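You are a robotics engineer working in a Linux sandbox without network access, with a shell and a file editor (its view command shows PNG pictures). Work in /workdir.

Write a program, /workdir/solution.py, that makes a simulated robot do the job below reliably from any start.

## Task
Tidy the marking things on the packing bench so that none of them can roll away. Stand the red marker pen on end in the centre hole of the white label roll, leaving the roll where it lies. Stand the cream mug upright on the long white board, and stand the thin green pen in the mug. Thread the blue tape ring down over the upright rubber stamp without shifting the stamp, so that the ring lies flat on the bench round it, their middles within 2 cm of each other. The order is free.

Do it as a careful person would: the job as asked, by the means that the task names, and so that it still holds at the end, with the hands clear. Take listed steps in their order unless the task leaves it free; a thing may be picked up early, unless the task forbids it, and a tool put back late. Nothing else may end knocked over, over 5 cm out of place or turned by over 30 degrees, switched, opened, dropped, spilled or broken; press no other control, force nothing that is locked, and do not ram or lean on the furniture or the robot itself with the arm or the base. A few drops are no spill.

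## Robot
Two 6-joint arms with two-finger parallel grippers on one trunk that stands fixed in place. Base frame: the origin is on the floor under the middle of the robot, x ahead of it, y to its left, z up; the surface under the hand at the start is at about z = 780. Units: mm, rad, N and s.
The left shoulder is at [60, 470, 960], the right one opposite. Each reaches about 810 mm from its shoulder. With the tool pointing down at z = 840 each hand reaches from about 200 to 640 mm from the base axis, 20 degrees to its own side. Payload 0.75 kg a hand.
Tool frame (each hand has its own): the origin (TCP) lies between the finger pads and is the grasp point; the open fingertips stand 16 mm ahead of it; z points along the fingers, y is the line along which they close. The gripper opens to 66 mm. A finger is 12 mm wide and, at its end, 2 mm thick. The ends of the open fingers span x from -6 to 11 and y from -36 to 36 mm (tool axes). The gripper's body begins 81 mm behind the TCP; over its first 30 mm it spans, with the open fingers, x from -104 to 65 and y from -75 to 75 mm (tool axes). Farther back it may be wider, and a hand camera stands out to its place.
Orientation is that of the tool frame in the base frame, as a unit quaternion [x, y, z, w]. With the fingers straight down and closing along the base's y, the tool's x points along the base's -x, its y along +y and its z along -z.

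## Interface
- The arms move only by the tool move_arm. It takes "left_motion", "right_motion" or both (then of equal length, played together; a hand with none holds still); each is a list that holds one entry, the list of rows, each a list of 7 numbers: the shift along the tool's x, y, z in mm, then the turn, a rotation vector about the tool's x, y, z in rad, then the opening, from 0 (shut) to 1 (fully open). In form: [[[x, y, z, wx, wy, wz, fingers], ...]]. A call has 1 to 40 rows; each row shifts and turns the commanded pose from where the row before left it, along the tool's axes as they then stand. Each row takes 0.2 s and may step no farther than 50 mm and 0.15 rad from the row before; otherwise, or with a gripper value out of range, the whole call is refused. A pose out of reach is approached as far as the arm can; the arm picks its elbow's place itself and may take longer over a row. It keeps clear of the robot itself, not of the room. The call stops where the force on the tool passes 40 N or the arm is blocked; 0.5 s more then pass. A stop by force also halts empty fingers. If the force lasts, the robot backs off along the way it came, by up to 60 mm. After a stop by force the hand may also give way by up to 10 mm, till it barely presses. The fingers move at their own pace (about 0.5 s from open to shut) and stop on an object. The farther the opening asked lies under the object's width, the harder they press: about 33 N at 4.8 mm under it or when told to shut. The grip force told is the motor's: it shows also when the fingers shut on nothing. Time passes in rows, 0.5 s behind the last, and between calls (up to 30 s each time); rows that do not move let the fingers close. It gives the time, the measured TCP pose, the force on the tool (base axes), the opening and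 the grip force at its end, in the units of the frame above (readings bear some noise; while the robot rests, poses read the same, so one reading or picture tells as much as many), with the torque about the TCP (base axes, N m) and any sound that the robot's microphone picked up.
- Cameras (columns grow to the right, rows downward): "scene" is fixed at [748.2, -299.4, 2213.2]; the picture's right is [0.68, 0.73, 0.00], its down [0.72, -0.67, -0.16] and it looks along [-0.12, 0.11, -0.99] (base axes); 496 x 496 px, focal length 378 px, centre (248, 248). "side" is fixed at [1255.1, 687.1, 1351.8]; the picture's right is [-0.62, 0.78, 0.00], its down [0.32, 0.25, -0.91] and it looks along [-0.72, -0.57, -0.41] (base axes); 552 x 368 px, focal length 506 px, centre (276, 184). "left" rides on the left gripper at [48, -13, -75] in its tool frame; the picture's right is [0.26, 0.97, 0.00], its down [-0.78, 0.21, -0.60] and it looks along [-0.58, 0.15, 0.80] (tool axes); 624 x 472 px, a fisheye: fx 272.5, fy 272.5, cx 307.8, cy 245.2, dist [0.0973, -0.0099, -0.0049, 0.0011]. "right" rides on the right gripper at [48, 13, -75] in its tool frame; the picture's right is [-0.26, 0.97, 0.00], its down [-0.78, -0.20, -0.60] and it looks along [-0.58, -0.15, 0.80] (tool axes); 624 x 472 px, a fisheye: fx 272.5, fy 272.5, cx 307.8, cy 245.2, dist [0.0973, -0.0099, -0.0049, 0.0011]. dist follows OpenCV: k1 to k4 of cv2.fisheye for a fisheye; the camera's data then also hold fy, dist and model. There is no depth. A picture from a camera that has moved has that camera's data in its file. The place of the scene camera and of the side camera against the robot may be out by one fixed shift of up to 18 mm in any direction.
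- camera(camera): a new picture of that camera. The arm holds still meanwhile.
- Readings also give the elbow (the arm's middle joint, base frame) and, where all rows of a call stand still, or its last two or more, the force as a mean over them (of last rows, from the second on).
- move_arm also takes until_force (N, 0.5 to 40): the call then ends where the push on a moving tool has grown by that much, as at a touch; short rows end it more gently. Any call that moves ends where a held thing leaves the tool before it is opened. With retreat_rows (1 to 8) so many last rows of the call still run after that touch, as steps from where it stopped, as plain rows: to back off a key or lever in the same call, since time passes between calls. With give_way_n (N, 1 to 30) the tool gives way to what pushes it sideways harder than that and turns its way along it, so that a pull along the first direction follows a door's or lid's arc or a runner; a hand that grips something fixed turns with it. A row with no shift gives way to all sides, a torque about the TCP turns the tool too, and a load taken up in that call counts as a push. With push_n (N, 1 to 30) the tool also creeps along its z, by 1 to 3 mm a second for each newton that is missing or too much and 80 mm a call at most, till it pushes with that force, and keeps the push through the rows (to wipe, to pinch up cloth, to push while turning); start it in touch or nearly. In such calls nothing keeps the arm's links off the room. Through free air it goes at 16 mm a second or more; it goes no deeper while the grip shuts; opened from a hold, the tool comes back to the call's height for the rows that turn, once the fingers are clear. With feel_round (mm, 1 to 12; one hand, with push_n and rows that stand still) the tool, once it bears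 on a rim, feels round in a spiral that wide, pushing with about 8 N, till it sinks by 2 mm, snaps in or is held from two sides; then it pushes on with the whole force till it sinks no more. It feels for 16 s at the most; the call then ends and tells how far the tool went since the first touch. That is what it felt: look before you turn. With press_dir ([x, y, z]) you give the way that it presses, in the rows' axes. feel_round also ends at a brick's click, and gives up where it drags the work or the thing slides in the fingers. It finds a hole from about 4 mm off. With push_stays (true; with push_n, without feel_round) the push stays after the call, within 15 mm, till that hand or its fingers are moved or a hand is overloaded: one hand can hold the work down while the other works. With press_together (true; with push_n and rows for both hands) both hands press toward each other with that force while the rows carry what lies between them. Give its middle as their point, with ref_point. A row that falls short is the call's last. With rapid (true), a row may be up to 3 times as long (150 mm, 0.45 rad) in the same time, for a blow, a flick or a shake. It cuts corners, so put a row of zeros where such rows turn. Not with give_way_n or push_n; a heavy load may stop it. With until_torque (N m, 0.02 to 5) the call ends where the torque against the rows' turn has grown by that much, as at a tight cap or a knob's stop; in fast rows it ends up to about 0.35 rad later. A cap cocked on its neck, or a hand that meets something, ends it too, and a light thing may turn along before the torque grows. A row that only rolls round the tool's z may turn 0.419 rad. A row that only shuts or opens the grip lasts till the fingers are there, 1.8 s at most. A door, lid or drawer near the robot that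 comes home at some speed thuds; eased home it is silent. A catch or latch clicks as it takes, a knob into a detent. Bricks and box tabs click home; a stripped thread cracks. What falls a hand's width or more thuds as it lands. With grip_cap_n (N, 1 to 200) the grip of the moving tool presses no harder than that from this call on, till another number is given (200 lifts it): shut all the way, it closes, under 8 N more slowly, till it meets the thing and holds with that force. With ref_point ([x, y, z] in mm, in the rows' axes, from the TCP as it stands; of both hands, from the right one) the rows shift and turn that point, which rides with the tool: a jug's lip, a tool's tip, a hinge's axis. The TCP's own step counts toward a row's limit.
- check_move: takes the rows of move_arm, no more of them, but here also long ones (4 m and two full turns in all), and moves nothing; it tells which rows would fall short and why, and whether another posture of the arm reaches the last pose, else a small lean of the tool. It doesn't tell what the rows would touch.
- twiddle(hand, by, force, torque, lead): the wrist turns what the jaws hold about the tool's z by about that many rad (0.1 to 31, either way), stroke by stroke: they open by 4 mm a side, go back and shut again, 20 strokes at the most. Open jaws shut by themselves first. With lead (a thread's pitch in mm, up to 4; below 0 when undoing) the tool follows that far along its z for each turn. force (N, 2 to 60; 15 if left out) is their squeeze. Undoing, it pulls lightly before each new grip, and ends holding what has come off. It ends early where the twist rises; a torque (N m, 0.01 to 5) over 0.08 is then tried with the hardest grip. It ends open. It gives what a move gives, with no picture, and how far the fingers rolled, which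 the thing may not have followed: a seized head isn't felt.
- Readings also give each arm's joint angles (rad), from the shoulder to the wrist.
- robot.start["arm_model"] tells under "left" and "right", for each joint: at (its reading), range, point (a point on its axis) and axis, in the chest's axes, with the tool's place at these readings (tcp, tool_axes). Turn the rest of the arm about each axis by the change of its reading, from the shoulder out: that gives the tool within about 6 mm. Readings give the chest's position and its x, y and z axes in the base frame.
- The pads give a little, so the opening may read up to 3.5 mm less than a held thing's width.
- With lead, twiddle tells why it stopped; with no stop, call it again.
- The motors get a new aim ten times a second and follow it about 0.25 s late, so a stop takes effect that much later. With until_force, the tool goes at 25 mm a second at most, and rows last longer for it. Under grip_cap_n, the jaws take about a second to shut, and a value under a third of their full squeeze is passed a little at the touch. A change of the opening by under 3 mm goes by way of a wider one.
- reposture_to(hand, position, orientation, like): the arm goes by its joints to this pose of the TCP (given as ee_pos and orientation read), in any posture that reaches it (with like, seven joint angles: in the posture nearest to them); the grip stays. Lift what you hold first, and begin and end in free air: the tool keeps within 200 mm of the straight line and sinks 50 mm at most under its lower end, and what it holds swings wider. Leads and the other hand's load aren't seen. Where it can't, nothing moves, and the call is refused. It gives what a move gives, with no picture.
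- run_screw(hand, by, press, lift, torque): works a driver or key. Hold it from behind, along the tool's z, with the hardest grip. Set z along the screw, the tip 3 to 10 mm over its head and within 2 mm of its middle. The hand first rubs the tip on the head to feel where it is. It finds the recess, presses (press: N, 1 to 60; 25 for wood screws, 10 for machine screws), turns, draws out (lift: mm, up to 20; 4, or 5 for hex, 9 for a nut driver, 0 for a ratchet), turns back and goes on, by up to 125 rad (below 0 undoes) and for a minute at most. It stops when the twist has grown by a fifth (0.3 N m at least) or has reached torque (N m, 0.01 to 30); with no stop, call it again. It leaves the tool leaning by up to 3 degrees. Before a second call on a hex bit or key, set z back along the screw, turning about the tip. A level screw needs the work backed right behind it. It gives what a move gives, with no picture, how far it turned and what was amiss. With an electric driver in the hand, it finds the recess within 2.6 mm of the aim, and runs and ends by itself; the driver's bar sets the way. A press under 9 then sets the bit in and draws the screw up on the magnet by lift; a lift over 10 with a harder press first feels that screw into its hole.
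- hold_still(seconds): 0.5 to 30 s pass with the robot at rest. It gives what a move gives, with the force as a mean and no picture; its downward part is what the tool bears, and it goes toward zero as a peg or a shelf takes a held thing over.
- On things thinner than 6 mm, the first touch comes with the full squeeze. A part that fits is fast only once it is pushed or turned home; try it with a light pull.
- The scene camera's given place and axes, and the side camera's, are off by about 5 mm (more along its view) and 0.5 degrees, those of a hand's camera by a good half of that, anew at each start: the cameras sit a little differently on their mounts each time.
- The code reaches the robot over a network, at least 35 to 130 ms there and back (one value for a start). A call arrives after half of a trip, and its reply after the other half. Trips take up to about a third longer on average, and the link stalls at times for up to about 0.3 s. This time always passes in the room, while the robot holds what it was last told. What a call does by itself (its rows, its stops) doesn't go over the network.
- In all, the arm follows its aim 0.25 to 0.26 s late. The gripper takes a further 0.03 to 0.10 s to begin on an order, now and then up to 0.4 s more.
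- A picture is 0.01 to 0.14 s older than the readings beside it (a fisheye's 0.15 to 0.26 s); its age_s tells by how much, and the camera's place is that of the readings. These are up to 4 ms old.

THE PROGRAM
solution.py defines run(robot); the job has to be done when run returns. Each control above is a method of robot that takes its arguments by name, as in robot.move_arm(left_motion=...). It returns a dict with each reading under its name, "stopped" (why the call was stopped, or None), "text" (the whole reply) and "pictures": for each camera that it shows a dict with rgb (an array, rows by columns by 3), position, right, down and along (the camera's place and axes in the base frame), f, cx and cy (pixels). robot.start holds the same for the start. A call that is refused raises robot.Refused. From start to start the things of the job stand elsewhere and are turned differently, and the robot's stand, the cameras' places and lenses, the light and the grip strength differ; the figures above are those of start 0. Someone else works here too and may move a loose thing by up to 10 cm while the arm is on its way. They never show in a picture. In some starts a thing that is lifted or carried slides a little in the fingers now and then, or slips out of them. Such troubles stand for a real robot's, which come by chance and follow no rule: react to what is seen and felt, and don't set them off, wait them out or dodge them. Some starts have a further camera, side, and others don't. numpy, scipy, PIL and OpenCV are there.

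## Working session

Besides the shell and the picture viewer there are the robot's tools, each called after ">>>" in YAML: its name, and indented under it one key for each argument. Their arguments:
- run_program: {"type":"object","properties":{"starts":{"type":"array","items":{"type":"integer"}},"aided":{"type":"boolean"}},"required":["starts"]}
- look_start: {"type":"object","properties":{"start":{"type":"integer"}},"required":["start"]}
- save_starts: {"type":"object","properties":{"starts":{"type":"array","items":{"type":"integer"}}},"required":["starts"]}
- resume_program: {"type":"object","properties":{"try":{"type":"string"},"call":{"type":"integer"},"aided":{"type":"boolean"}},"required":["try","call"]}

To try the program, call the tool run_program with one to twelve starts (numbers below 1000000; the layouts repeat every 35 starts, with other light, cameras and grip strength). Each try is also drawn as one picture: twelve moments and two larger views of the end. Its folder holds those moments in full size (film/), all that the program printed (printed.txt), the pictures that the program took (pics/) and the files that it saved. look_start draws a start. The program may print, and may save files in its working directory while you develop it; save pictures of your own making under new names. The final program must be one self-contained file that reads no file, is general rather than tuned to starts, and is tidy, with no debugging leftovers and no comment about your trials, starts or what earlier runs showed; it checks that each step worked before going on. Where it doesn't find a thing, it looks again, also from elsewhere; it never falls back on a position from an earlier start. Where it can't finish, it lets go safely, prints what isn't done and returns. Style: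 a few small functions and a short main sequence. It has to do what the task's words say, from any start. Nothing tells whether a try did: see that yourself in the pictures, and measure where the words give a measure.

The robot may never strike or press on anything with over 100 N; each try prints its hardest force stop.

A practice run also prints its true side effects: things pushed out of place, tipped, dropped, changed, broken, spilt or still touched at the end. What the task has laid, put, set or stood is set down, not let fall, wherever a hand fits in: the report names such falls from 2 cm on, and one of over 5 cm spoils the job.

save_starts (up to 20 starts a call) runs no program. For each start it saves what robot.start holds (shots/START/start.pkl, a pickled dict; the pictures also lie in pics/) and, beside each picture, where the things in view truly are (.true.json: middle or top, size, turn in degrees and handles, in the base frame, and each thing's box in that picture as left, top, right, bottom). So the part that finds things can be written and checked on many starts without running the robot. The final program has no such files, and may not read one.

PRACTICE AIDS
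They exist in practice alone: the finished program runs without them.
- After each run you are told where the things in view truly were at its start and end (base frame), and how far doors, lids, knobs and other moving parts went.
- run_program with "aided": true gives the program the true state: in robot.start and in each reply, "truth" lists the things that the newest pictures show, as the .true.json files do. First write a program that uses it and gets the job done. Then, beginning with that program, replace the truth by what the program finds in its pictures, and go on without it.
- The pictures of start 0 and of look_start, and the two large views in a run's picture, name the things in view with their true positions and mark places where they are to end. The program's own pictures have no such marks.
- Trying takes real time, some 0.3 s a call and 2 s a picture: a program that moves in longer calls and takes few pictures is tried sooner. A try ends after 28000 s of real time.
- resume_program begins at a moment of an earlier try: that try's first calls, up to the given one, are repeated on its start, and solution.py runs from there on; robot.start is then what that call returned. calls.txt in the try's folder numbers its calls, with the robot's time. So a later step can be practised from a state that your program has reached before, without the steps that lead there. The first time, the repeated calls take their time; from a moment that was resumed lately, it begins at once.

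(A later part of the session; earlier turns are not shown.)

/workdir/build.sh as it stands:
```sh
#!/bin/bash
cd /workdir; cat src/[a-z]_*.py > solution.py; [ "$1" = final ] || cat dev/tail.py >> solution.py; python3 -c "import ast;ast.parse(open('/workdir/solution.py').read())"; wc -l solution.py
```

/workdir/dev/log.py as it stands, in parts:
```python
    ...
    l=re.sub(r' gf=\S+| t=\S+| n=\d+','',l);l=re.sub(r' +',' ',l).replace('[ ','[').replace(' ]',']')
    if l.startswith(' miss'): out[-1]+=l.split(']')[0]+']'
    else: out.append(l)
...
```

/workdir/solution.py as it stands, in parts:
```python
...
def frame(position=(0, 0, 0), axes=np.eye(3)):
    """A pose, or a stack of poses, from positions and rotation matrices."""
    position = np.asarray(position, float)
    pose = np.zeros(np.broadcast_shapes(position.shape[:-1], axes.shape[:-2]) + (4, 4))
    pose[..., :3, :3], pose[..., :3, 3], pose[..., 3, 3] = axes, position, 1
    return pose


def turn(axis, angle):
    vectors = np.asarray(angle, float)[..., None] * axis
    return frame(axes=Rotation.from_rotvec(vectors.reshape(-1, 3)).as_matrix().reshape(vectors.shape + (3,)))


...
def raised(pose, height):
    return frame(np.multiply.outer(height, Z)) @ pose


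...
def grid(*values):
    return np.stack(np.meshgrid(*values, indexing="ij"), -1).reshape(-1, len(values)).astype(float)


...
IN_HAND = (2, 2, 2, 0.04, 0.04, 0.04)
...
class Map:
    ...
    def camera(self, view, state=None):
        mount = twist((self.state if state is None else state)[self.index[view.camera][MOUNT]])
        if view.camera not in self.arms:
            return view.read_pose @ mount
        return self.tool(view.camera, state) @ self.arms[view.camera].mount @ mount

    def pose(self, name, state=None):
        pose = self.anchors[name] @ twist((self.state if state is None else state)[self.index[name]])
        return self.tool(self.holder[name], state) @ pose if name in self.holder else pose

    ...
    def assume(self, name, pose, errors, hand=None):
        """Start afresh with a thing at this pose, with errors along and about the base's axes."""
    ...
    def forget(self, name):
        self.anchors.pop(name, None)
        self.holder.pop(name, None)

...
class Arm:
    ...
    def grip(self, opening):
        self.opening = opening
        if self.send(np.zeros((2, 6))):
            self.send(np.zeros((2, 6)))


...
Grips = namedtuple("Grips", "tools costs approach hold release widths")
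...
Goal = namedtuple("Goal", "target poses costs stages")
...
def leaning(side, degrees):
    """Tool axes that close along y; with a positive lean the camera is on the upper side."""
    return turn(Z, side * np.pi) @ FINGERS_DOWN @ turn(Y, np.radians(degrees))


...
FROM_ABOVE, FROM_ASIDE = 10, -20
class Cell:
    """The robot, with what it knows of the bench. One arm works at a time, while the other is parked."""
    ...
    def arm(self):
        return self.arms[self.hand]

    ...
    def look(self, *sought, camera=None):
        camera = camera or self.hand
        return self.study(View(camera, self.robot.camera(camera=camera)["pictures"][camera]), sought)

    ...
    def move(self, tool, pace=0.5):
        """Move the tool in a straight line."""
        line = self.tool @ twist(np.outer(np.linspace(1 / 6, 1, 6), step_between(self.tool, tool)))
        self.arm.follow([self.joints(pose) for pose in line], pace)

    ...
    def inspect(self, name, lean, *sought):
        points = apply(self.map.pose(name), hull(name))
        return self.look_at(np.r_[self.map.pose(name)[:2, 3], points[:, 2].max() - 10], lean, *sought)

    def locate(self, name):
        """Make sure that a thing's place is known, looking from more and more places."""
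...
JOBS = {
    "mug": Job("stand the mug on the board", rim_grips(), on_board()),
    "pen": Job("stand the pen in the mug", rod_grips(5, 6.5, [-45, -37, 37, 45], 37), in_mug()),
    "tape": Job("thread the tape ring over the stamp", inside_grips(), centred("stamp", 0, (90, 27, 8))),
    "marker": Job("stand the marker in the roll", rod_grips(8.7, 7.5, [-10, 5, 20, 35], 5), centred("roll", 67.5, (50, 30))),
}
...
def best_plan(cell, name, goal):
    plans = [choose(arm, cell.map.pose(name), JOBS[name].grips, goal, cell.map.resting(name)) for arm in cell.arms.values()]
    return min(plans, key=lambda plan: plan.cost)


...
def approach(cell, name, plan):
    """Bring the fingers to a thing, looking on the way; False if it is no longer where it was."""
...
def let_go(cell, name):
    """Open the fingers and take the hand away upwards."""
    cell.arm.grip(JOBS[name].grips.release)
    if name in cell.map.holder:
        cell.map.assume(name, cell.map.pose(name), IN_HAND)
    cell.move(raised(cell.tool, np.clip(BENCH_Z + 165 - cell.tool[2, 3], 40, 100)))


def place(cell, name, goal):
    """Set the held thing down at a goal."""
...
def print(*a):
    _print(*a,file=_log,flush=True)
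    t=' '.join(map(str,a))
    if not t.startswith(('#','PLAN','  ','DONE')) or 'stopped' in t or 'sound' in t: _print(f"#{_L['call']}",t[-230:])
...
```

>>> run_program:
  starts: [1,2,3,4,9,11]
  aided: true

```text
start 1: the program ran to its end; ended at 227 s after 124 calls; force stops 0; side effects: none; picture: runs/007_start1/film.png
truly, at the start (base frame, mm): marker pen middle [402.0, 356.0, 789.0], turned 124.0 degrees; large label roll middle [410.0, 200.0, 801.0], turned -90.0 degrees; mug middle [368.0, 479.0, 827.0], turned 9.0 degrees; stop board middle [799.0, 294.0, 788.0], turned 98.0 degrees; pen middle [323.0, 134.0, 785.0], turned 77.0 degrees; masking tape middle [298.0, -229.0, 792.0], turned -165.0 degrees; packing bench top top [550.0, -290.0, 780.0], turned -90.0 degrees; paper scrap middle [469.0, -668.0, 780.0], turned -90.0 degrees; backing paper strip middle [485.0, 150.0, 780.0], its own corners [[457.0, 232.0, 780.0], [484.0, 64.0, 781.0], [513.0, 68.0, 781.0], [487.0, 236.0, 780.0]], 100% lying open
truly, at the end (base frame, mm): marker pen middle [409.0, 201.0, 847.0], turned 43.0 degrees; large label roll middle [410.0, 200.0, 801.0], turned -90.0 degrees; mug middle [688.0, 292.0, 843.0], turned 67.0 degrees; stop board middle [799.0, 294.0, 788.0], turned 98.0 degrees; pen middle [685.0, 269.0, 861.0], turned 119.0 degrees; masking tape middle [490.0, -21.0, 792.0], turned 139.0 degrees; packing bench top top [550.0, -290.0, 780.0], turned -90.0 degrees; paper scrap middle [469.0, -668.0, 780.0], turned -90.0 degrees
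truly, parts that move: bulb box flap turns from 0 (shut) to 150 (open) degrees: 0 at the start, 0 to 0 on the way, 0 at the end; bulb box flap turns from 0 (shut) to 150 (open) degrees: 0 at the start, 0 to 0 on the way, 0 at the end; bulb box flap turns from 0 (shut) to 150 (open) degrees: 0 at the start, 0 to 0 on the way, 0 at the end; bulb box flap turns from 0 (shut) to 150 (open) degrees: 0 at the start, 0 to 0 on the way, 0 at the end; bulb box flap turns from 0 (shut) to 150 (open) degrees: 0 at the start, 0 to 0 on the way, 0 at the end
picks  mug pen tape marker

start 2: the program ran to its end; ended at 62 s after 23 calls; force stops 8, the hardest at 40 N; side effects: mug is still touched; picture: runs/007_start2/film.png
truly, at the start (base frame, mm): marker pen middle [327.0, 142.0, 789.0], turned 166.0 degrees; large label roll middle [410.0, 50.0, 801.0], turned -90.0 degrees; mug middle [281.0, 295.0, 827.0], turned 121.0 degrees; stop board middle [714.0, 101.0, 789.0], turned 157.0 degrees; pen middle [279.0, 21.0, 785.0], turned -161.0 degrees; masking tape middle [256.0, -171.0, 792.0], turned -146.0 degrees; packing bench top top [550.0, -440.0, 780.0], turned -90.0 degrees; rubber stamp middle [429.0, -149.0, 819.0], turned -90.0 degrees; backing paper strip middle [485.0, 0.0, 780.0], its own corners [[457.0, 82.0, 780.0], [484.0, -86.0, 781.0], [513.0, -82.0, 781.0], [487.0, 86.0, 780.0]], 100% lying open
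truly, at the end (base frame, mm): marker pen middle [327.0, 142.0, 789.0], turned 166.0 degrees; large label roll middle [410.0, 50.0, 801.0], turned -90.0 degrees; mug middle [700.0, 135.0, 857.0], turned -90.0 degrees; stop board middle [714.0, 101.0, 789.0], turned 157.0 degrees; pen middle [279.0, 21.0, 785.0], turned -161.0 degrees; masking tape middle [256.0, -171.0, 792.0], turned -146.0 degrees; packing bench top top [550.0, -440.0, 780.0], turned -90.0 degrees; backing paper strip middle [485.0, 0.0, 780.0], its own corners [[457.0, 82.0, 780.0], [484.0, -86.0, 781.0], [513.0, -82.0, 781.0], [487.0, 86.0, 780.0]], 100% lying open; bulb box flap middle [914.0, -71.0, 804.0], turned to 0.0 degrees (shut 0.0, open 150.0); bulb box flap middle [901.0, -128.0, 804.0], turned to 0.0 degrees (shut 0.0, open 150.0); bulb box middle [962.0, -73.0, 807.0], turned -93.0 degrees; bulb box middle [949.0, -130.0, 807.0], turned -93.0 degrees; rubber stamp middle [429.0, -149.0, 819.0], turned -90.0 degrees; bulb box flap middle [903.0, -189.0, 804.0], turned to 0.0 degrees (shut 0.0, open 150.0)
truly, parts that move: bulb box flap turns from 0 (shut) to 150 (open) degrees: 0 at the start, 0 to 0 on the way, 0 at the end; bulb box flap turns from 0 (shut) to 150 (open) degrees: 0 at the start, 0 to 0 on the way, 0 at the end; bulb box flap turns from 0 (shut) to 150 (open) degrees: 0 at the start, 0 to 0 on the way, 0 at the end
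#15 travel n=9 p=[717.9, 197.3, 906.9] F=[-21.5, 12.8, 2.3] w=5.5 gf=30.6 stopped in row 5 (left hand): the force on the tool passed its limit at 40 N (the readings are from after the stop); the commanded pose is now the measured one 
#16 ravel n=10 p=[715.8, 196.5, 908.1] F=[-20.1, 11.7, 1.1] w=5.5 gf=30.7 stopped in row 5 (left hand): the force on the tool passed its limit at 40 N (the readings are from after the stop); the commanded pose is now the measured one 
#17 ravel n=10 p=[711.6, 194.1, 906.8] F=[-20.1, 12.2, 1.8] w=5.5 gf=31.1 stopped in row 5 (left hand): the force on the tool passed its limit at 40 N (the readings are from after the stop); the commanded pose is now the measured one 
#18 ravel n=10 p=[704.9, 187.6, 912.6] F=[-21.2, 12.0, 0.5] w=5.5 gf=31.1 stopped in row 6 (left hand): the force on the tool passed its limit at 40 N (the readings are from after the stop); the commanded pose is now the measured one 
#18 While trying to stand the mug on the board: the left arm stopped in row 6 (left hand): the force on the tool passed its limit at 40 N (the readings are from after the stop); the commanded pose is now the measured one
#20 avel n=18 p=[699.9, 186.5, 921.3] F=[-18.1, 12.3, -2.9] w=5.5 gf=31.2 stopped in row 3 (left hand): the force on the tool passed its limit at 40 N (the readings are from after the stop); the commanded pose is now the measured one 
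#21 avel n=19 p=[696.5, 183.8, 918.9] F=[-18.4, 12.0, -3.3] w=5.5 gf=31.2 stopped in row 5 (left hand): the force on the tool passed its limit at 40 N (the readings are from after the stop); the commanded pose is now the measured one 
#22 avel n=19 p=[695.5, 183.9, 918.8] F=[-20.3, 12.5, -4.0] w=5.5 gf=30.6 stopped in row 5 (left hand): the force on the tool passed its limit at 40 N (the readings are from after the stop); the commanded pose is now the measured one 
#23 avel n=19 p=[691.4, 180.1, 919.0] F=[-19.4, 12.2, -3.0] w=5.5 gf=31.3 stopped in row 5 (left hand): the force on the tool passed its limit at 40 N (the readings are from after the stop); the commanded pose is now the measured one 
#23 Giving up: the left arm stopped in row 5 (left hand): the force on the tool passed its limit at 40 N (the readings are from after the stop); the commanded pose is now the measured one
#23 Not done: stand the mug on the board
#23 Not done: stand the pen in the mug
#23 Not done: thread the tape ring over the stamp
#23 Not done: stand the marker in the roll
picks  mug

start 3: the program ran to its end; ended at 218 s after 114 calls; force stops 0; side effects: none; picture: runs/007_start3/film.png
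truly, at the start (base frame, mm): marker pen middle [334.0, 136.0, 789.0], turned -110.0 degrees; large label roll middle [442.0, 84.0, 801.0], turned 5.0 degrees; mug middle [368.0, 343.0, 827.0], turned -108.0 degrees; stop board middle [721.0, 248.0, 789.0], turned 94.0 degrees; pen middle [417.0, -36.0, 785.0], turned 10.0 degrees; masking tape middle [302.0, -150.0, 792.0], turned 95.0 degrees; packing bench top top [600.0, -390.0, 780.0], turned -90.0 degrees; rubber stamp middle [493.0, -172.0, 819.0], turned -90.0 degrees; backing paper strip middle [535.0, 50.0, 780.0], its own corners [[507.0, 132.0, 780.0], [534.0, -36.0, 781.0], [563.0, -32.0, 781.0], [537.0, 136.0, 780.0]], 100% lying open
truly, at the end (base frame, mm): marker pen middle [442.0, 85.0, 847.0], turned -85.0 degrees; large label roll middle [442.0, 84.0, 801.0], turned 5.0 degrees; mug middle [595.0, 220.0, 844.0], turned -111.0 degrees; stop board middle [721.0, 248.0, 789.0], turned 94.0 degrees; pen middle [592.0, 217.0, 871.0], turned 57.0 degrees; masking tape middle [494.0, -171.0, 792.0], turned 70.0 degrees; packing bench top top [600.0, -390.0, 780.0], turned -90.0 degrees
truly, parts that move: bulb box flap turns from 0 (shut) to 150 (open) degrees: 0 at the start, 0 to 0 on the way, 0 at the end
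picks  mug pen tape marker

start 4: the program ran to its end; ended at 221 s after 115 calls; force stops 0; side effects: none; picture: runs/007_start4/film.png
truly, at the start (base frame, mm): marker pen middle [288.0, 378.0, 789.0], turned -151.0 degrees; large label roll middle [319.0, 168.0, 801.0], turned -84.0 degrees; mug middle [455.0, 453.0, 827.0], turned 107.0 degrees; stop board middle [790.0, 286.0, 788.0], turned -98.0 degrees; pen middle [263.0, -4.0, 785.0], turned -58.0 degrees; masking tape middle [252.0, -217.0, 792.0], turned -22.0 degrees; packing bench top top [550.0, -290.0, 780.0], turned -90.0 degrees; paper scrap middle [469.0, -668.0, 780.0], turned -90.0 degrees
truly, at the end (base frame, mm): marker pen middle [319.0, 169.0, 847.0], turned -120.0 degrees; large label roll middle [319.0, 168.0, 801.0], turned -84.0 degrees; mug middle [687.0, 315.0, 843.0], turned 39.0 degrees; stop board middle [790.0, 286.0, 788.0], turned -98.0 degrees; pen middle [682.0, 325.0, 870.0], turned -120.0 degrees; masking tape middle [442.0, -32.0, 792.0], turned -123.0 degrees; packing bench top top [550.0, -290.0, 780.0], turned -90.0 degrees; paper scrap middle [469.0, -668.0, 780.0], turned -90.0 degrees
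truly, parts that move: bulb box flap turns from 0 (shut) to 150 (open) degrees: 0 at the start, 0 to 0 on the way, 0 at the end; bulb box flap turns from 0 (shut) to 150 (open) degrees: 0 at the start, 0 to 0 on the way, 0 at the end; bulb box flap turns from 0 (shut) to 150 (open) degrees: 0 at the start, 0 to 0 on the way, 0 at the end; bulb box flap turns from 0 (shut) to 150 (open) degrees: 0 at the start, 0 to 0 on the way, 0 at the end
picks  mug mug pen tape marker

start 9: the program ran to its end; ended at 93 s after 39 calls; force stops 8, the hardest at 40 N; side effects: mug is still touched; picture: runs/007_start9/film.png
truly, at the start (base frame, mm): marker pen middle [339.0, 114.0, 789.0], turned -87.0 degrees; large label roll middle [410.0, 100.0, 801.0], turned -90.0 degrees; mug middle [275.0, 420.0, 827.0], turned 167.0 degrees; stop board middle [732.0, 127.0, 789.0], turned 150.0 degrees; pen middle [255.0, -4.0, 785.0], turned 87.0 degrees; masking tape middle [304.0, -269.0, 792.0], turned 167.0 degrees; packing bench top top [550.0, -390.0, 780.0], turned -90.0 degrees; rubber stamp middle [414.0, -161.0, 819.0], turned -90.0 degrees; backing paper strip middle [485.0, 50.0, 780.0], its own corners [[457.0, 132.0, 780.0], [484.0, -36.0, 781.0], [513.0, -32.0, 781.0], [487.0, 136.0, 780.0]], 100% lying open
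truly, at the end (base frame, mm): marker pen middle [339.0, 114.0, 789.0], turned -87.0 degrees; large label roll middle [410.0, 100.0, 801.0], turned -90.0 degrees; mug middle [692.0, 117.0, 855.0], turned 36.0 degrees; stop board middle [732.0, 127.0, 789.0], turned 150.0 degrees; pen middle [255.0, -4.0, 785.0], turned 87.0 degrees; masking tape middle [304.0, -269.0, 792.0], turned 167.0 degrees; packing bench top top [550.0, -390.0, 780.0], turned -90.0 degrees; backing paper strip middle [485.0, 50.0, 780.0], its own corners [[457.0, 132.0, 780.0], [484.0, -36.0, 781.0], [513.0, -32.0, 781.0], [487.0, 136.0, 780.0]], 100% lying open; bulb box flap middle [914.0, -21.0, 804.0], turned to 0.0 degrees (shut 0.0, open 150.0); bulb box flap middle [901.0, -78.0, 804.0], turned to 0.0 degrees (shut 0.0, open 150.0); rubber stamp middle [414.0, -161.0, 819.0], turned -90.0 degrees; bulb box middle [962.0, -23.0, 807.0], turned -93.0 degrees; bulb box flap middle [903.0, -139.0, 804.0], turned to 0.0 degrees (shut 0.0, open 150.0); bulb box middle [949.0, -80.0, 807.0], turned -93.0 degrees; bulb box flap middle [892.0, -196.0, 804.0], turned to 0.0 degrees (shut 0.0, open 150.0); bulb box middle [951.0, -141.0, 807.0], turned -94.0 degrees
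truly, parts that move: bulb box flap turns from 0 (shut) to 150 (open) degrees: 0 at the start, 0 to 0 on the way, 0 at the end; bulb box flap turns from 0 (shut) to 150 (open) degrees: 0 at the start, 0 to 0 on the way, 0 at the end; bulb box flap turns from 0 (shut) to 150 (open) degrees: 0 at the start, 0 to 0 on the way, 0 at the end; bulb box flap turns from 0 (shut) to 150 (open) degrees: 0 at the start, 0 to 0 on the way, 0 at the end
mug is not in the hand
#31 travel n=9 p=[657.4, 83.0, 898.6] F=[-27.0, 13.5, -1.2] w=5.4 gf=28.1 stopped in row 5 (left hand): the force on the tool passed its limit at 40 N (the readings are from after the stop); the commanded pose is now the measured one 
#32 travel n=9 p=[660.1, 91.9, 900.2] F=[-23.7, 11.8, -1.6] w=5.4 gf=28.1 stopped in row 5 (left hand): the force on the tool passed its limit at 40 N (the readings are from after the stop); the commanded pose is now the measured one 
#33 travel n=9 p=[659.5, 94.1, 899.2] F=[-24.2, 12.2, -1.6] w=5.4 gf=27.7 stopped in row 5 (left hand): the force on the tool passed its limit at 40 N (the readings are from after the stop); the commanded pose is now the measured one 
#34 travel n=9 p=[660.8, 97.4, 902.1] F=[-26.9, 13.5, -2.8] w=5.4 gf=28.4 stopped in row 5 (left hand): the force on the tool passed its limit at 40 N (the readings are from after the stop); the commanded pose is now the measured one 
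#34 While trying to stand the mug on the board: the left arm stopped in row 5 (left hand): the force on the tool passed its limit at 40 N (the readings are from after the stop); the commanded pose is now the measured one
#36 ravel n=17 p=[652.3, 93.7, 911.7] F=[-25.3, 12.7, -4.4] w=5.4 gf=28.2 stopped in row 4 (left hand): the force on the tool passed its limit at 40 N (the readings are from after the stop); the commanded pose is now the measured one 
#37 travel n=18 p=[648.2, 93.2, 908.8] F=[-17.7, 9.2, -2.0] w=5.4 gf=28.0 stopped in row 5 (left hand): the force on the tool passed its limit at 40 N (the readings are from after the stop); the commanded pose is now the measured one 
#38 /travel n=18 p=[648.1, 93.8, 907.1] F=[-8.5, 5.0, -1.2] w=5.4 gf=28.0 stopped in row 4 (left hand): the force on the tool passed its limit at 40 N (the readings are from after the stop); the commanded pose is now the measured one 
#39 /travel n=18 p=[645.4, 91.7, 907.3] F=[-3.7, 1.9, -2.0] w=5.4 gf=28.0 stopped in row 4 (left hand): the force on the tool passed its limit at 40 N (the readings are from after the stop); the commanded pose is now the measured one 
#39 Giving up: the left arm stopped in row 4 (left hand): the force on the tool passed its limit at 40 N (the readings are from after the stop); the commanded pose is now the measured one
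#39 Not done: stand the mug on the board
#39 Not done: stand the pen in the mug
#39 Not done: thread the tape ring over the stamp
#39 Not done: stand the marker in the roll
picks  mug mug

start 11: the program ran to its end; ended at 257 s after 136 calls; force stops 0; side effects: none; picture: runs/007_start11/film.png
truly, at the start (base frame, mm): marker pen middle [263.0, 143.0, 789.0], turned 38.0 degrees; large label roll middle [365.0, -7.0, 801.0], turned 36.0 degrees; mug middle [338.0, 317.0, 827.0], turned 136.0 degrees; stop board middle [701.0, 49.0, 789.0], turned -161.0 degrees; pen middle [269.0, -205.0, 785.0], turned 142.0 degrees; masking tape middle [394.0, -397.0, 792.0], turned -74.0 degrees; packing bench top top [550.0, -490.0, 780.0], turned -90.0 degrees; rubber stamp middle [504.0, -234.0, 819.0], turned -90.0 degrees; backing paper strip middle [485.0, -50.0, 780.0], its own corners [[457.0, 32.0, 780.0], [484.0, -136.0, 781.0], [513.0, -132.0, 781.0], [487.0, 36.0, 780.0]], 100% lying open
truly, at the end (base frame, mm): marker pen middle [365.0, -3.0, 847.0], turned -112.0 degrees; large label roll middle [365.0, -7.0, 801.0], turned 36.0 degrees; mug middle [654.0, 147.0, 845.0], turned -116.0 degrees; stop board middle [701.0, 49.0, 789.0], turned -161.0 degrees; pen middle [685.0, 168.0, 871.0], turned 11.0 degrees; masking tape middle [505.0, -232.0, 792.0], turned -74.0 degrees; packing bench top top [550.0, -490.0, 780.0], turned -90.0 degrees
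truly, parts that move: bulb box flap turns from 0 (shut) to 150 (open) degrees: 0 at the start, 0 to 0 on the way, 0 at the end; bulb box flap turns from 0 (shut) to 150 (open) degrees: 0 at the start, 0 to 0 on the way, 0 at the end; bulb box flap turns from 0 (shut) to 150 (open) degrees: 0 at the start, 0 to 0 on the way, 0 at the end; cartoner's emergency stop slides from 0 (shut) to 8 (open) mm: 0 at the start, 0 to 0 on the way, 0 at the end; bulb box flap turns from 0 (shut) to 150 (open) degrees: 0 at the start, 0 to 0 on the way, 0 at the end; bulb box flap turns from 0 (shut) to 150 (open) degrees: 0 at the start, 0 to 0 on the way, 0 at the end
picks  mug pen pen tape marker
```

```bash
cd /workdir; sed -i "s/    if l.startswith(' miss')/    l=re.sub(r'stopped in row (\\\\d+).*passed its limit.*',r'STOP@\\\\1',l)\n    if l.startswith(' miss')/" dev/log.py; python3 dev/log.py 007_start2; python3 dev/log.py 007_start9
```

```text
#0 LOOK0 scene ['tape', 'roll', 'stamp', 'marker', 'mug', 'board', 'pen'] fNone mug q0.94 [10. -14.4 0.5] tilt 0/0|board q1.0 [9.6 -11. -1.] tilt 0/0 MISSED ['pen']
#0 LOOK1 left ['tape', 'roll', 'stamp', 'marker', 'mug', 'board', 'pen'] f1.0 mug q0.98 [-3.3 -11.8 0.6] tilt 0/0|board q0.98 [1.8 -9.7 -1.] tilt 0/0MISSED ['tape']
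#0 LOOK2 right ['tape', 'roll', 'stamp', 'marker', 'mug', 'board', 'pen'] f0.98 mug q0.96 [3. -3. 0.6] tilt 0/0|board q1.0 [8.5 1.7 -1.] tilt 0/0
#1 r look_at/use/park/travel p[264,-561,1040] F[10,-4,6] w=65.9 
#2 l prepare/insp/travel p[332,283,1055] F[14,-9,5] w=65.9 
#3 LOOK3 left ['mug'] f1.0 mug q0.94 [2.3 -1.4 0.7] tilt 0/0|board q0.98 [7.1 2.2 -1.] tilt 0/0
PLAN left board 3.68 lean -60 [-0.23 0.44 2.02 -0.92 1.41 2.52] grip [-37. -4. 94.] -> [754. 227. 889.] -60 [-0.43 0.99 0.86 0.91 0.43 -1.07] 1.1s
PLAN none right board 0.0s
#4 l pick/approach/travel p[344,278,939] F[2,0,6] w=35.9 
#5 LOOK4 left [] f0.75 mug q0.8 [-2.7 -1.1 0.9] tilt 0/0
#6 l pick/approach/move p[313,250,906] F[5,0,4] w=35.9  miss [-0.3 2.1 0.1]
#7 LOOK5 left [] f0.77 mug q0.76 [-2.7 -0.1 1.] tilt 0/0
#8 l pick/approach/move p[313,249,873] F[5,0,6] w=35.9  miss [0.8 -0.3 -0.3]
#9 LOOK6 left [] fNone mug q0.85 [-2.7 0.4 1.1] tilt 0/0
#10 l pick/grip p[313,249,873] F[2,2,8] w=9.2 
#11 l pick/move p[312,249,892] F[-2,1,-14] w=5.5  miss [-1.8 0.6 -6.8]
#12 LOOK7 left [] fNone mug* q0.71 [13.7 24.7 3.2] tilt 2/14
PLAN left board 1.62 lean -59 [-0.23 0.37 2.04 -0.93 1.42 2.4] grip [-36. -8. 96.] -> [739. 218. 892.] -61 [-0.46 0.95 0.95 1.1 0.44 -1.24] 0.0s
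#13 l place/lower/travel p[739,208,930] F[5,-3,2] w=5.5 
#14 LOOK8 left [] f0.58 mug* q0.79 [-34.2 5. 2.1] tilt 1/15 
#15 l lower/insp/travel p[718,197,907] F[-22,13,2] w=5.5 STOP@5
#16 l lower/insp/travel p[716,196,908] F[-20,12,1] w=5.5 STOP@5
#17 l lower/insp/travel p[712,194,907] F[-20,12,2] w=5.5 STOP@5
#18 l lower/insp/travel p[705,188,913] F[-21,12,0] w=5.5 STOP@6
While trying to stand the mug on the board: the left arm STOP@6
#19 l recover/move p[706,189,927] F[16,-8,-19] w=5.5  miss [1.1 1. -25.8]
PLAN left None 3.38 lean -53 [-0.52 0.86 0.93 0.71 0.6 -0.92] grip [-36. -9. 95.] -> [375. 5. 875.] -61 [-1.26 0.65 1.6 1.4 0.92 -2.03] 0.0s
#20 l recover/place/lower/travel p[700,186,921] F[-18,12,-3] w=5.5 STOP@3
#21 l recover/place/lower/travel p[696,184,919] F[-18,12,-3] w=5.5 STOP@5
#22 l recover/place/lower/travel p[696,184,919] F[-20,12,-4] w=5.5 STOP@5
#23 l recover/place/lower/travel p[691,180,919] F[-19,12,-3] w=5.5 STOP@5
Giving up: the left arm STOP@5
Not done: stand the mug on the board
Not done: stand the pen in the mug
Not done: thread the tape ring over the stamp
Not done: stand the marker in the roll

#0 LOOK0 scene ['tape', 'roll', 'stamp', 'marker', 'mug', 'board', 'pen'] fNone mug q0.98 [17.4 3.4 0.5] tilt 0/0|board q1.0 [14.8 1.6 -1.] tilt 0/0
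#0 LOOK1 left ['tape', 'roll', 'stamp', 'marker', 'mug', 'board', 'pen'] f1.0 mug q0.81 [4.3 -3. 0.6] tilt 0/0|board q0.97 [5.9 -3.4 -1.] tilt 0/0
#0 LOOK2 right ['tape', 'roll', 'stamp', 'marker', 'mug', 'board', 'pen'] f1.0 board q0.99 [6.3 -2.4 -1.] tilt 0/0MISSED ['mug']
#1 r look_at/use/park/travel p[269,-555,1036] F[13,-4,6] w=65.9 
#2 l prepare/insp/travel p[319,441,1053] F[13,-1,5] w=65.9 
#3 LOOK3 left ['mug'] f1.0 mug q0.8 [2.7 -1.6 0.6] tilt 0/0 
PLAN left board 4.3 lean -60 [0.32 0.33 2.23 -0.88 1.38 2.63] grip [-36. 8. 94.] -> [704. 118. 890.] -60 [-0.57 0.97 0.91 0.86 0.36 -0.99] 0.8s
PLAN none right board 0.0s
#4 l pick/approach/travel p[338,441,940] F[2,1,6] w=35.9 
#5 LOOK4 left [] f0.65 mug q0.8 [3. -1.7 0.7] tilt 0/0|board q0.96 [6. -2.2 -0.9] tilt 0/0
#6 l pick/approach/move p[330,400,911] F[2,3,5] w=35.9  miss [-0.4 0.8 0.2]
#7 LOOK5 left [] f0.68 mug q0.78 [2.9 -1.5 0.8] tilt 0/0|board q0.98 [6.4 -1.9 -0.9] tilt 0/0
#8 l approach/settle/move p[331,399,910] F[6,3,0] w=35.9  miss [0.7 -0.1 -0.1]
#9 l pick/approach/move p[330,397,879] F[3,2,5] w=35.9  miss [0.2 -1.3 1.2]
#10 LOOK6 left [] fNone mug q0.84 [3.1 -1.4 0.9] tilt 0/0|board q0.96 [6.4 -1.9 -0.9] tilt 0/0 
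#11 l pick/grip p[330,397,879] F[0,2,8] w=9.5 
#12 l pick/move p[329,398,900] F[0,-1,-9] w=0.0  miss [-0.5 -0. -3.4]
#13 LOOK7 left [] fNone board q0.96 [6.8 -2.1 -0.9] tilt 0/0 MISSED ['mug']
While trying to stand the mug on the board: the mug is not in the hand
#14 l recover/let_go/grip p[330,398,901] F[-3,-2,-1] w=28.1 
#15 l recover/let_go/move p[328,398,949] F[1,-2,-10] w=28.1  miss [-0.4 0.6 -0.]
DONE? mug False
#16 LOOK8 left ['mug'] f0.78 mug q0.77 [15.3 -16.2 0.6] tilt 0/0|board q0.98 [7.3 -2.4 -0.8] tilt 0/0
#17 l prepare/insp/travel p[259,391,1059] F[2,0,-5] w=28.1 
#18 LOOK9 left ['mug'] f0.68 mug q0.92 [3.8 -2.8 0.7] tilt 0/0 
PLAN left board 4.31 lean -60 [-0.82 0.36 2.18 0.86 1.41 -2.62] grip [-37. 4. 94.] -> [673. 68. 890.] -60 [-0.49 0.98 0.88 -0.92 0.42 1.08] 1.1s
PLAN none right board 0.0s
#19 l pick/approach/travel p[323,346,940] F[-6,10,1] w=35.9 
#20 LOOK10 left [] f0.95 mug q0.69 [2.7 -2.4 0.7] tilt 0/0 
#21 l pick/approach/move p[334,393,912] F[0,-3,5] w=35.9  miss [-0.1 -0.5 1.2]
#22 LOOK11 left [] f0.97 mug q0.72 [2.4 -2.4 0.7] tilt 0/0 
#23 l approach/settle/move p[334,394,910] F[6,-8,-3] w=35.9  miss [0.9 -0.3 -0.2]
#24 l pick/approach/move p[332,395,878] F[0,-3,5] w=35.9  miss [-0.5 -0.1 0.3]
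#25 LOOK12 left [] fNone mug q0.93 [2.8 -2.5 0.7] tilt 0/0 
#26 l pick/grip p[332,395,878] F[-1,-2,8] w=10.0 
#27 l pick/move p[331,396,898] F[0,0,-12] w=7.0  miss [-1. 1.3 -5.3]
#28 LOOK13 left [] fNone mug* q0.75 [1.9 -6. -1.1] tilt 8/7 
PLAN left board 3.15 lean -62 [-0.83 0.31 2.16 0.84 1.5 -2.64] grip [-33. 10. 95.] -> [663. 61. 891.] -52 [-0.52 0.99 0.78 -0.55 0.55 0.72] 0.0s
#29 l place/lower/travel p[658,62,910] F[4,-3,4] w=5.4 
#30 LOOK14 left [] f0.67 MISSED ['mug']
#31 l lower/insp/travel p[657,83,899] F[-27,14,-1] w=5.4 STOP@5
#32 l lower/insp/travel p[660,92,900] F[-24,12,-2] w=5.4 STOP@5
#33 l lower/insp/travel p[660,94,899] F[-24,12,-2] w=5.4 STOP@5
#34 l lower/insp/travel p[661,97,902] F[-27,14,-3] w=5.4 STOP@5
While trying to stand the mug on the board: the left arm STOP@5
#35 l recover/move p[660,98,916] F[20,-10,-17] w=5.4  miss [-0.6 -0.2 -27.]
PLAN left None 2.68 lean -45 [-0.48 0.94 0.74 -0.41 0.77 0.54] grip [-33. 10. 95.] -> [282. -20. 875.] -53 [-0.89 0.54 1.71 -1.27 0.79 1.95] 0.0s
#36 l recover/place/lower/travel p[652,94,912] F[-25,13,-4] w=5.4 STOP@4
#37 l recover/place/lower/travel p[648,93,909] F[-18,9,-2] w=5.4 STOP@5
#38 l recover/place/lower/travel p[648,94,907] F[-8,5,-1] w=5.4 STOP@4
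#39 l recover/place/lower/travel p[645,92,907] F[-4,2,-2] w=5.4 STOP@4
Giving up: the left arm STOP@4
Not done: stand the mug on the board
Not done: stand the pen in the mug
Not done: thread the tape ring over the stamp
Not done: stand the marker in the roll
```

View /workdir/runs/007_start9/film.png

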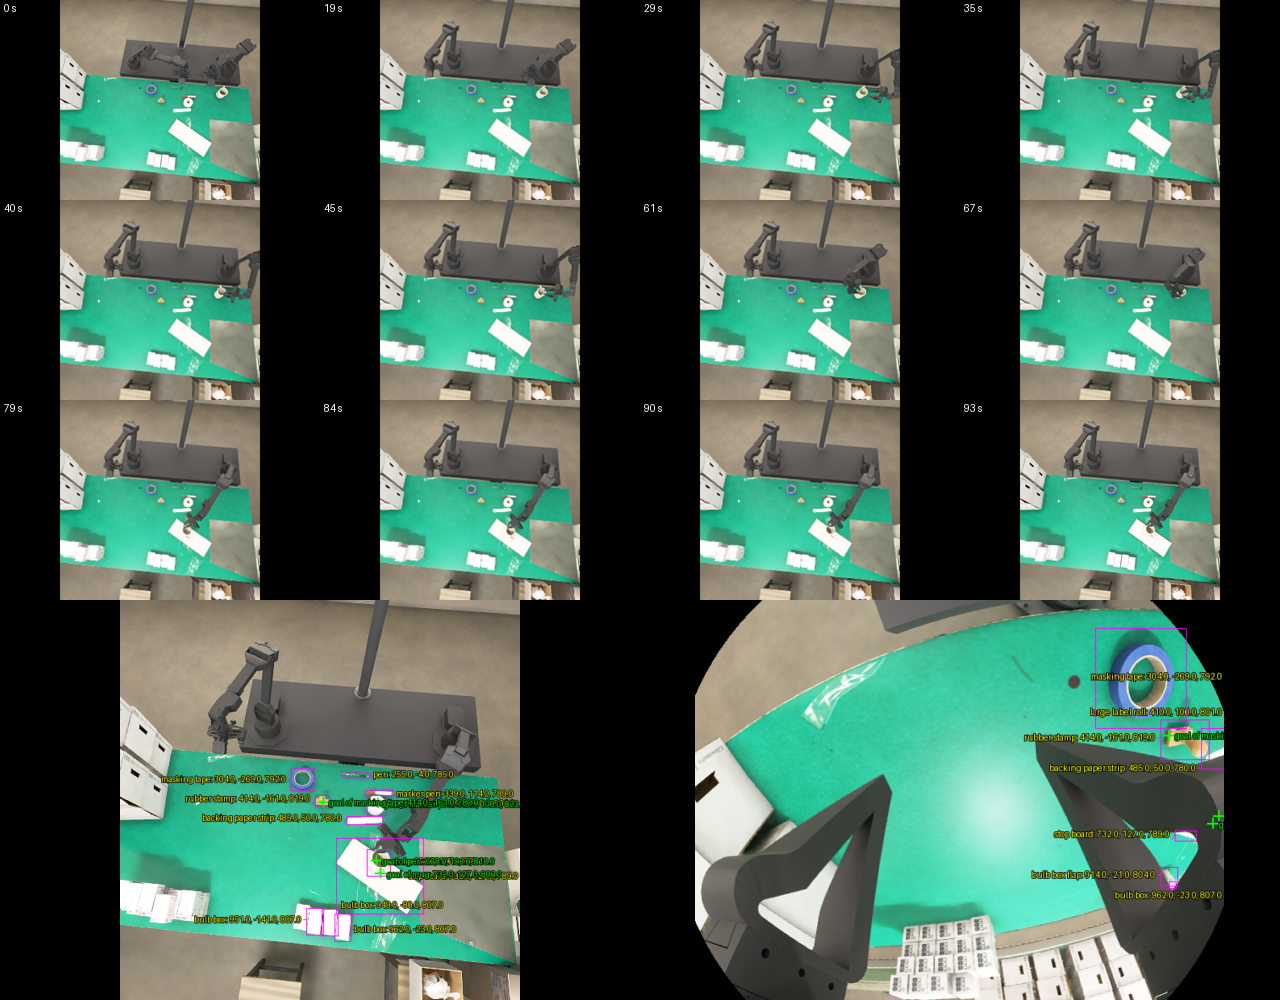

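```bash
cd /workdir && for s in 1 3 4 11; do python3 dev/log.py 007_start$s | grep -E "PLAN left board|mug\*|pick/grip|DONE. mug" | head -9| cut -c1-150; echo; done; ./build.sh; cat >> solution.py <<'E'

def _run(robot):
    cell=Cell(robot)
    for ln in (0,-25,25,-45,45):
        side,lean=grid([0,1],[ln]).T
        ok=(side==0)==(lean>0) if ln else side>=0
        side,lean=side[ok],lean[ok]
        a=np.radians(np.abs(lean))
        tools=frame(np.c_[39+30*np.cos(a),0*a,54-26*np.sin(a)])@leaning(side,lean)@frame([-3,0,0])
        print('EXP',ln,tools[0][:3,2])
        JOBS['mug']=JOBS['mug']._replace(grips=Grips(tools,0*a,36,0,32,(2.5,16)))
        cell.locate('mug');cell.inspect('mug',FROM_ABOVE,'mug')
        home=frame([450,400,780])@turn(Z,np.radians(170))
        G=Goal(None,home[None],np.zeros(1),(25,))
        plan=best_plan(cell,'mug',G)
        if plan.grip is None or not approach(cell,'mug',plan): print('no');continue
        cell.arm.grip(0);cell.map.assume('mug',cell.map.pose('mug'),IN_HAND,'left')
        cell.move(raised(cell.tool,30),.4);cell.look()
        robot.camera(camera='scene')
        cell.move(frame([40,0,0])@cell.tool);cell.move(frame([-40,0,0])@cell.tool);cell.look()
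        try: place(cell,'mug',G)
        except Trouble as e: print(e);let_go(cell,'mug')
        cell.map.forget('mug')
E
```

```text
PLAN left board 1.04 lean -30 [0.35 0.07 2.29 -0.48 1.13 2.43] grip [-36. 6. 90.] -> [655. 241. 886.] -30 [-0.3 0.78 1.03 -0.28 0.86 0.56] 0.5s
#10 l pick/grip p[314,476,870] F[0,-1,4] w=5.8 
#12 LOOK7 left [] fNone mug* q0.79 [-4. 4. 0.9] tilt 3/3|board q0.94 [-6.6 2.9 -0.1] tilt 0/0 
PLAN left board 0.52 lean -30 [0.37 0.02 2.26 -0.47 1.2 2.38] grip [-35. 10. 87.] -> [651. 251. 884.] -28 [-0.3 0.76 1.06 -0.24 0.86 0.55] 0.0s
#14 LOOK8 left [] fNone mug* q0.69 [-3.8 2.4 1.8] tilt 2/2|board q0.73 [-4.8 1.2 -0.1] tilt 0/0 
#16 LOOK9 left [] fNone mug* q0.69 [-3.8 1.7 1.] tilt 0/1|board q0.68 [-4.9 1.2 -0.1] tilt 0/0 
#20 LOOK10 left [] fNone mug* q0.71 [-4.6 2.4 2.3] tilt 1/1|board q0.79 [-4.8 1.1 -0.1] tilt 0/0 
PLAN left board 0.25 lean -29 [-0.34 0.76 0.94 -0.08 0.94 0.27] grip [-36. 4. 88.] -> [657. 246. 884.] -28 [-0.34 0.78 1.03 -0.1 0.85 0.27] 0.0s
#25 LOOK12 left [] fNone mug* q0.77 [-3.8 2.3 1.3] tilt 0/1|board q0.7 [-4.7 1.1 -0.1] tilt 0/0 

PLAN left board 0.6 lean -15 [-0.42 0.02 2.27 0.35 0.77 -1.4] grip [-22. -29. 88.] -> [601. 270. 884.] -15 [-0.42 0.74 1.06 0.19 1.16 -0.82] 0.4s
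#11 l pick/grip p[357,392,871] F[-2,-1,6] w=5.4 
#13 LOOK7 left [] fNone mug* q0.92 [6. -2.2 -0.7] tilt 2/3|board q0.93 [7.8 -2.9 -1.1] tilt 0/1 
PLAN left board 0.33 lean -15 [-0.43 -0.04 2.25 0.34 0.91 -1.4] grip [-20. -31. 88.] -> [589. 267. 884.] -16 [-0.45 0.71 1.1 0.25 1.17 -1.1] 0.0s
#15 LOOK8 left [] f0.58 mug* q0.91 [7.4 -2.5 0.7] tilt 1/2|board q0.89 [7.7 -2.2 -1.2] tilt 0/1 
#17 LOOK9 left [] f0.58 mug* q0.91 [7.3 -2.8 0.1] tilt 0/1|board q0.95 [8.2 -2.5 -1.2] tilt 0/1 
#22 LOOK10 left [] f0.6 mug* q0.86 [6.7 -2.2 0.6] tilt 1/1|board q0.98 [8. -2.6 -1.2] tilt 0/1 
DONE? mug True
#35 l pick/grip p[376,-35,796] F[3,-17,9] w=11.1 

PLAN left board 0.89 lean -30 [-0.37 0.37 1.83 0.65 0.93 -1.75] grip [-23. -28. 90.] -> [661. 254. 886.] -30 [-0.32 0.76 1.07 -0.12 0.8 0.24] 1.1s
PLAN left board 0.83 lean -30 [-0.51 0.33 1.9 0.68 0.83 -1.63] grip [-32. -19. 90.] -> [663. 255. 886.] -30 [-0.35 0.76 1.07 0.02 0.79 -0.04] 0.6s
#17 l pick/grip p[487,338,879] F[-1,0,5] w=5.1 
#19 LOOK10 left [] f0.7 mug* q0.94 [-9.6 -10.6 0.3] tilt 5/5|board q1.0 [-4.4 -11.6 -0.2] tilt 0/0 
PLAN left board 0.43 lean -35 [-0.54 0.29 1.88 0.75 0.88 -1.58] grip [-34. -12. 90.] -> [654. 258. 886.] -29 [-0.33 0.74 1.1 -0.08 0.8 0.02] 0.0s
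#21 LOOK11 left [] f0.7 mug* q0.9 [-6.9 -8.8 0.2] tilt 0/1|board q0.98 [-3.4 -11.2 -0.3] tilt 0/0 
#23 LOOK12 left [] f0.7 mug* q0.93 [-5.7 -8.6 1.9] tilt 0/1|board q0.98 [-2.8 -11.5 -0.3] tilt 0/0 
#26 LOOK13 left [] f0.7 mug* q0.87 [-5.6 -8.4 1.4] tilt 1/0|board q1.0 [-2.7 -11.5 -0.3] tilt 0/0 
DONE? mug True

PLAN left board 1.39 lean -40 [-0.18 0.33 1.98 -0.75 1.16 2.24] grip [-36. -5. 91.] -> [668. 199. 887.] -40 [-0.49 0.8 1.05 0.41 0.66 -0.63] 0.9s
#11 l pick/grip p[376,284,864] F[-4,1,4] w=6.2 
#13 LOOK7 left [] fNone mug* q0.7 [-7.9 5.2 1.4] tilt 2/1|board q0.99 [-5.3 2.8 -1.] tilt 0/0 
PLAN left board 0.71 lean -37 [-0.2 0.3 1.95 -0.68 1.19 2.26] grip [-34. -9. 88.] -> [662. 200. 884.] -39 [-0.49 0.79 1.08 0.39 0.67 -0.61] 0.0s
#15 LOOK8 left [] fNone mug* q0.65 [-12.2 1.3 1.] tilt 6/7|board q0.73 [-6.5 3.1 -0.9] tilt 0/0 
#17 LOOK9 left [] fNone mug* q0.83 [-8.6 1. 2.2] tilt 3/2|board q0.85 [-6.6 2.9 -0.9] tilt 0/0 
#22 LOOK10 left [] fNone mug* q0.81 [-8.2 1.2 1.8] tilt 1/1|board q0.86 [-6.6 2.9 -0.9] tilt 0/0 
DONE? mug True
#37 r pick/grip p[302,-242,795] F[0,-4,19] w=11.8 

1181 solution.py
```

>>> run_program:
  starts: [10,11]
  aided: true

```text
start 10: the program ran to its end; ended at 63 s after 34 calls; force stops 0; side effects: none; picture: runs/008_start10/film.png
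truly, at the start (base frame, mm): marker pen middle [295.0, 184.0, 789.0], turned -141.0 degrees; large label roll middle [403.0, 70.0, 801.0], turned -92.0 degrees; mug middle [421.0, 394.0, 827.0], turned -150.0 degrees; stop board middle [701.0, 106.0, 788.0], turned -161.0 degrees; pen middle [274.0, 26.0, 785.0], turned -61.0 degrees; masking tape middle [450.0, -197.0, 792.0], turned 94.0 degrees; packing bench top top [550.0, -390.0, 780.0], turned -90.0 degrees; rubber stamp middle [400.0, -59.0, 819.0], turned -90.0 degrees; backing paper strip middle [485.0, 50.0, 780.0], its own corners [[457.0, 132.0, 780.0], [484.0, -36.0, 781.0], [513.0, -32.0, 781.0], [487.0, 136.0, 780.0]], 100% lying open
truly, at the end (base frame, mm): marker pen middle [295.0, 184.0, 789.0], turned -141.0 degrees; large label roll middle [403.0, 70.0, 801.0], turned -92.0 degrees; mug middle [430.0, 404.0, 827.0], turned 171.0 degrees; stop board middle [701.0, 106.0, 788.0], turned -161.0 degrees; pen middle [274.0, 26.0, 785.0], turned -61.0 degrees; masking tape middle [450.0, -197.0, 792.0], turned 94.0 degrees; packing bench top top [550.0, -390.0, 780.0], turned -90.0 degrees; backing paper strip middle [485.0, 50.0, 780.0], its own corners [[457.0, 132.0, 780.0], [484.0, -36.0, 781.0], [513.0, -32.0, 781.0], [487.0, 136.0, 780.0]], 100% lying open
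#0 EXP 0 [ 0.  0. -1.]
#25 EXP -25 [-0.42  0.   -0.91]
#28 no
#28 EXP 25 [-0.42  0.   -0.91]
#30 no
#30 EXP -45 [-0.71  0.   -0.71]
#32 no
#32 EXP 45 [-0.71  0.   -0.71]
#34 no
picks None

start 11: the program ran to its end; ended at 39 s after 14 calls; force stops 0; side effects: none; picture: runs/008_start11/film.png
truly, at the start (base frame, mm): marker pen middle [263.0, 143.0, 789.0], turned 38.0 degrees; large label roll middle [365.0, -7.0, 801.0], turned 36.0 degrees; mug middle [338.0, 317.0, 827.0], turned 136.0 degrees; stop board middle [701.0, 49.0, 789.0], turned -161.0 degrees; pen middle [269.0, -205.0, 785.0], turned 142.0 degrees; masking tape middle [394.0, -397.0, 792.0], turned -74.0 degrees; packing bench top top [550.0, -490.0, 780.0], turned -90.0 degrees; rubber stamp middle [504.0, -234.0, 819.0], turned -90.0 degrees; backing paper strip middle [485.0, -50.0, 780.0], its own corners [[457.0, 32.0, 780.0], [484.0, -136.0, 781.0], [513.0, -132.0, 781.0], [487.0, 36.0, 780.0]], 100% lying open
truly, at the end (base frame, mm): marker pen middle [263.0, 143.0, 789.0], turned 38.0 degrees; large label roll middle [365.0, -7.0, 801.0], turned 36.0 degrees; mug middle [338.0, 317.0, 827.0], turned 136.0 degrees; stop board middle [701.0, 49.0, 789.0], turned -161.0 degrees; pen middle [269.0, -205.0, 785.0], turned 142.0 degrees; masking tape middle [394.0, -397.0, 792.0], turned -74.0 degrees; packing bench top top [550.0, -490.0, 780.0], turned -90.0 degrees; backing paper strip middle [485.0, -50.0, 780.0], its own corners [[457.0, 32.0, 780.0], [484.0, -136.0, 781.0], [513.0, -132.0, 781.0], [487.0, 36.0, 780.0]], 100% lying open
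#0 EXP 0 [ 0.  0. -1.]
#6 no
#6 EXP -25 [-0.42  0.   -0.91]
#8 no
#8 EXP 25 [-0.42  0.   -0.91]
#10 no
#10 EXP -45 [-0.71  0.   -0.71]
#12 no
#12 EXP 45 [-0.71  0.   -0.71]
#14 no
picks None
```

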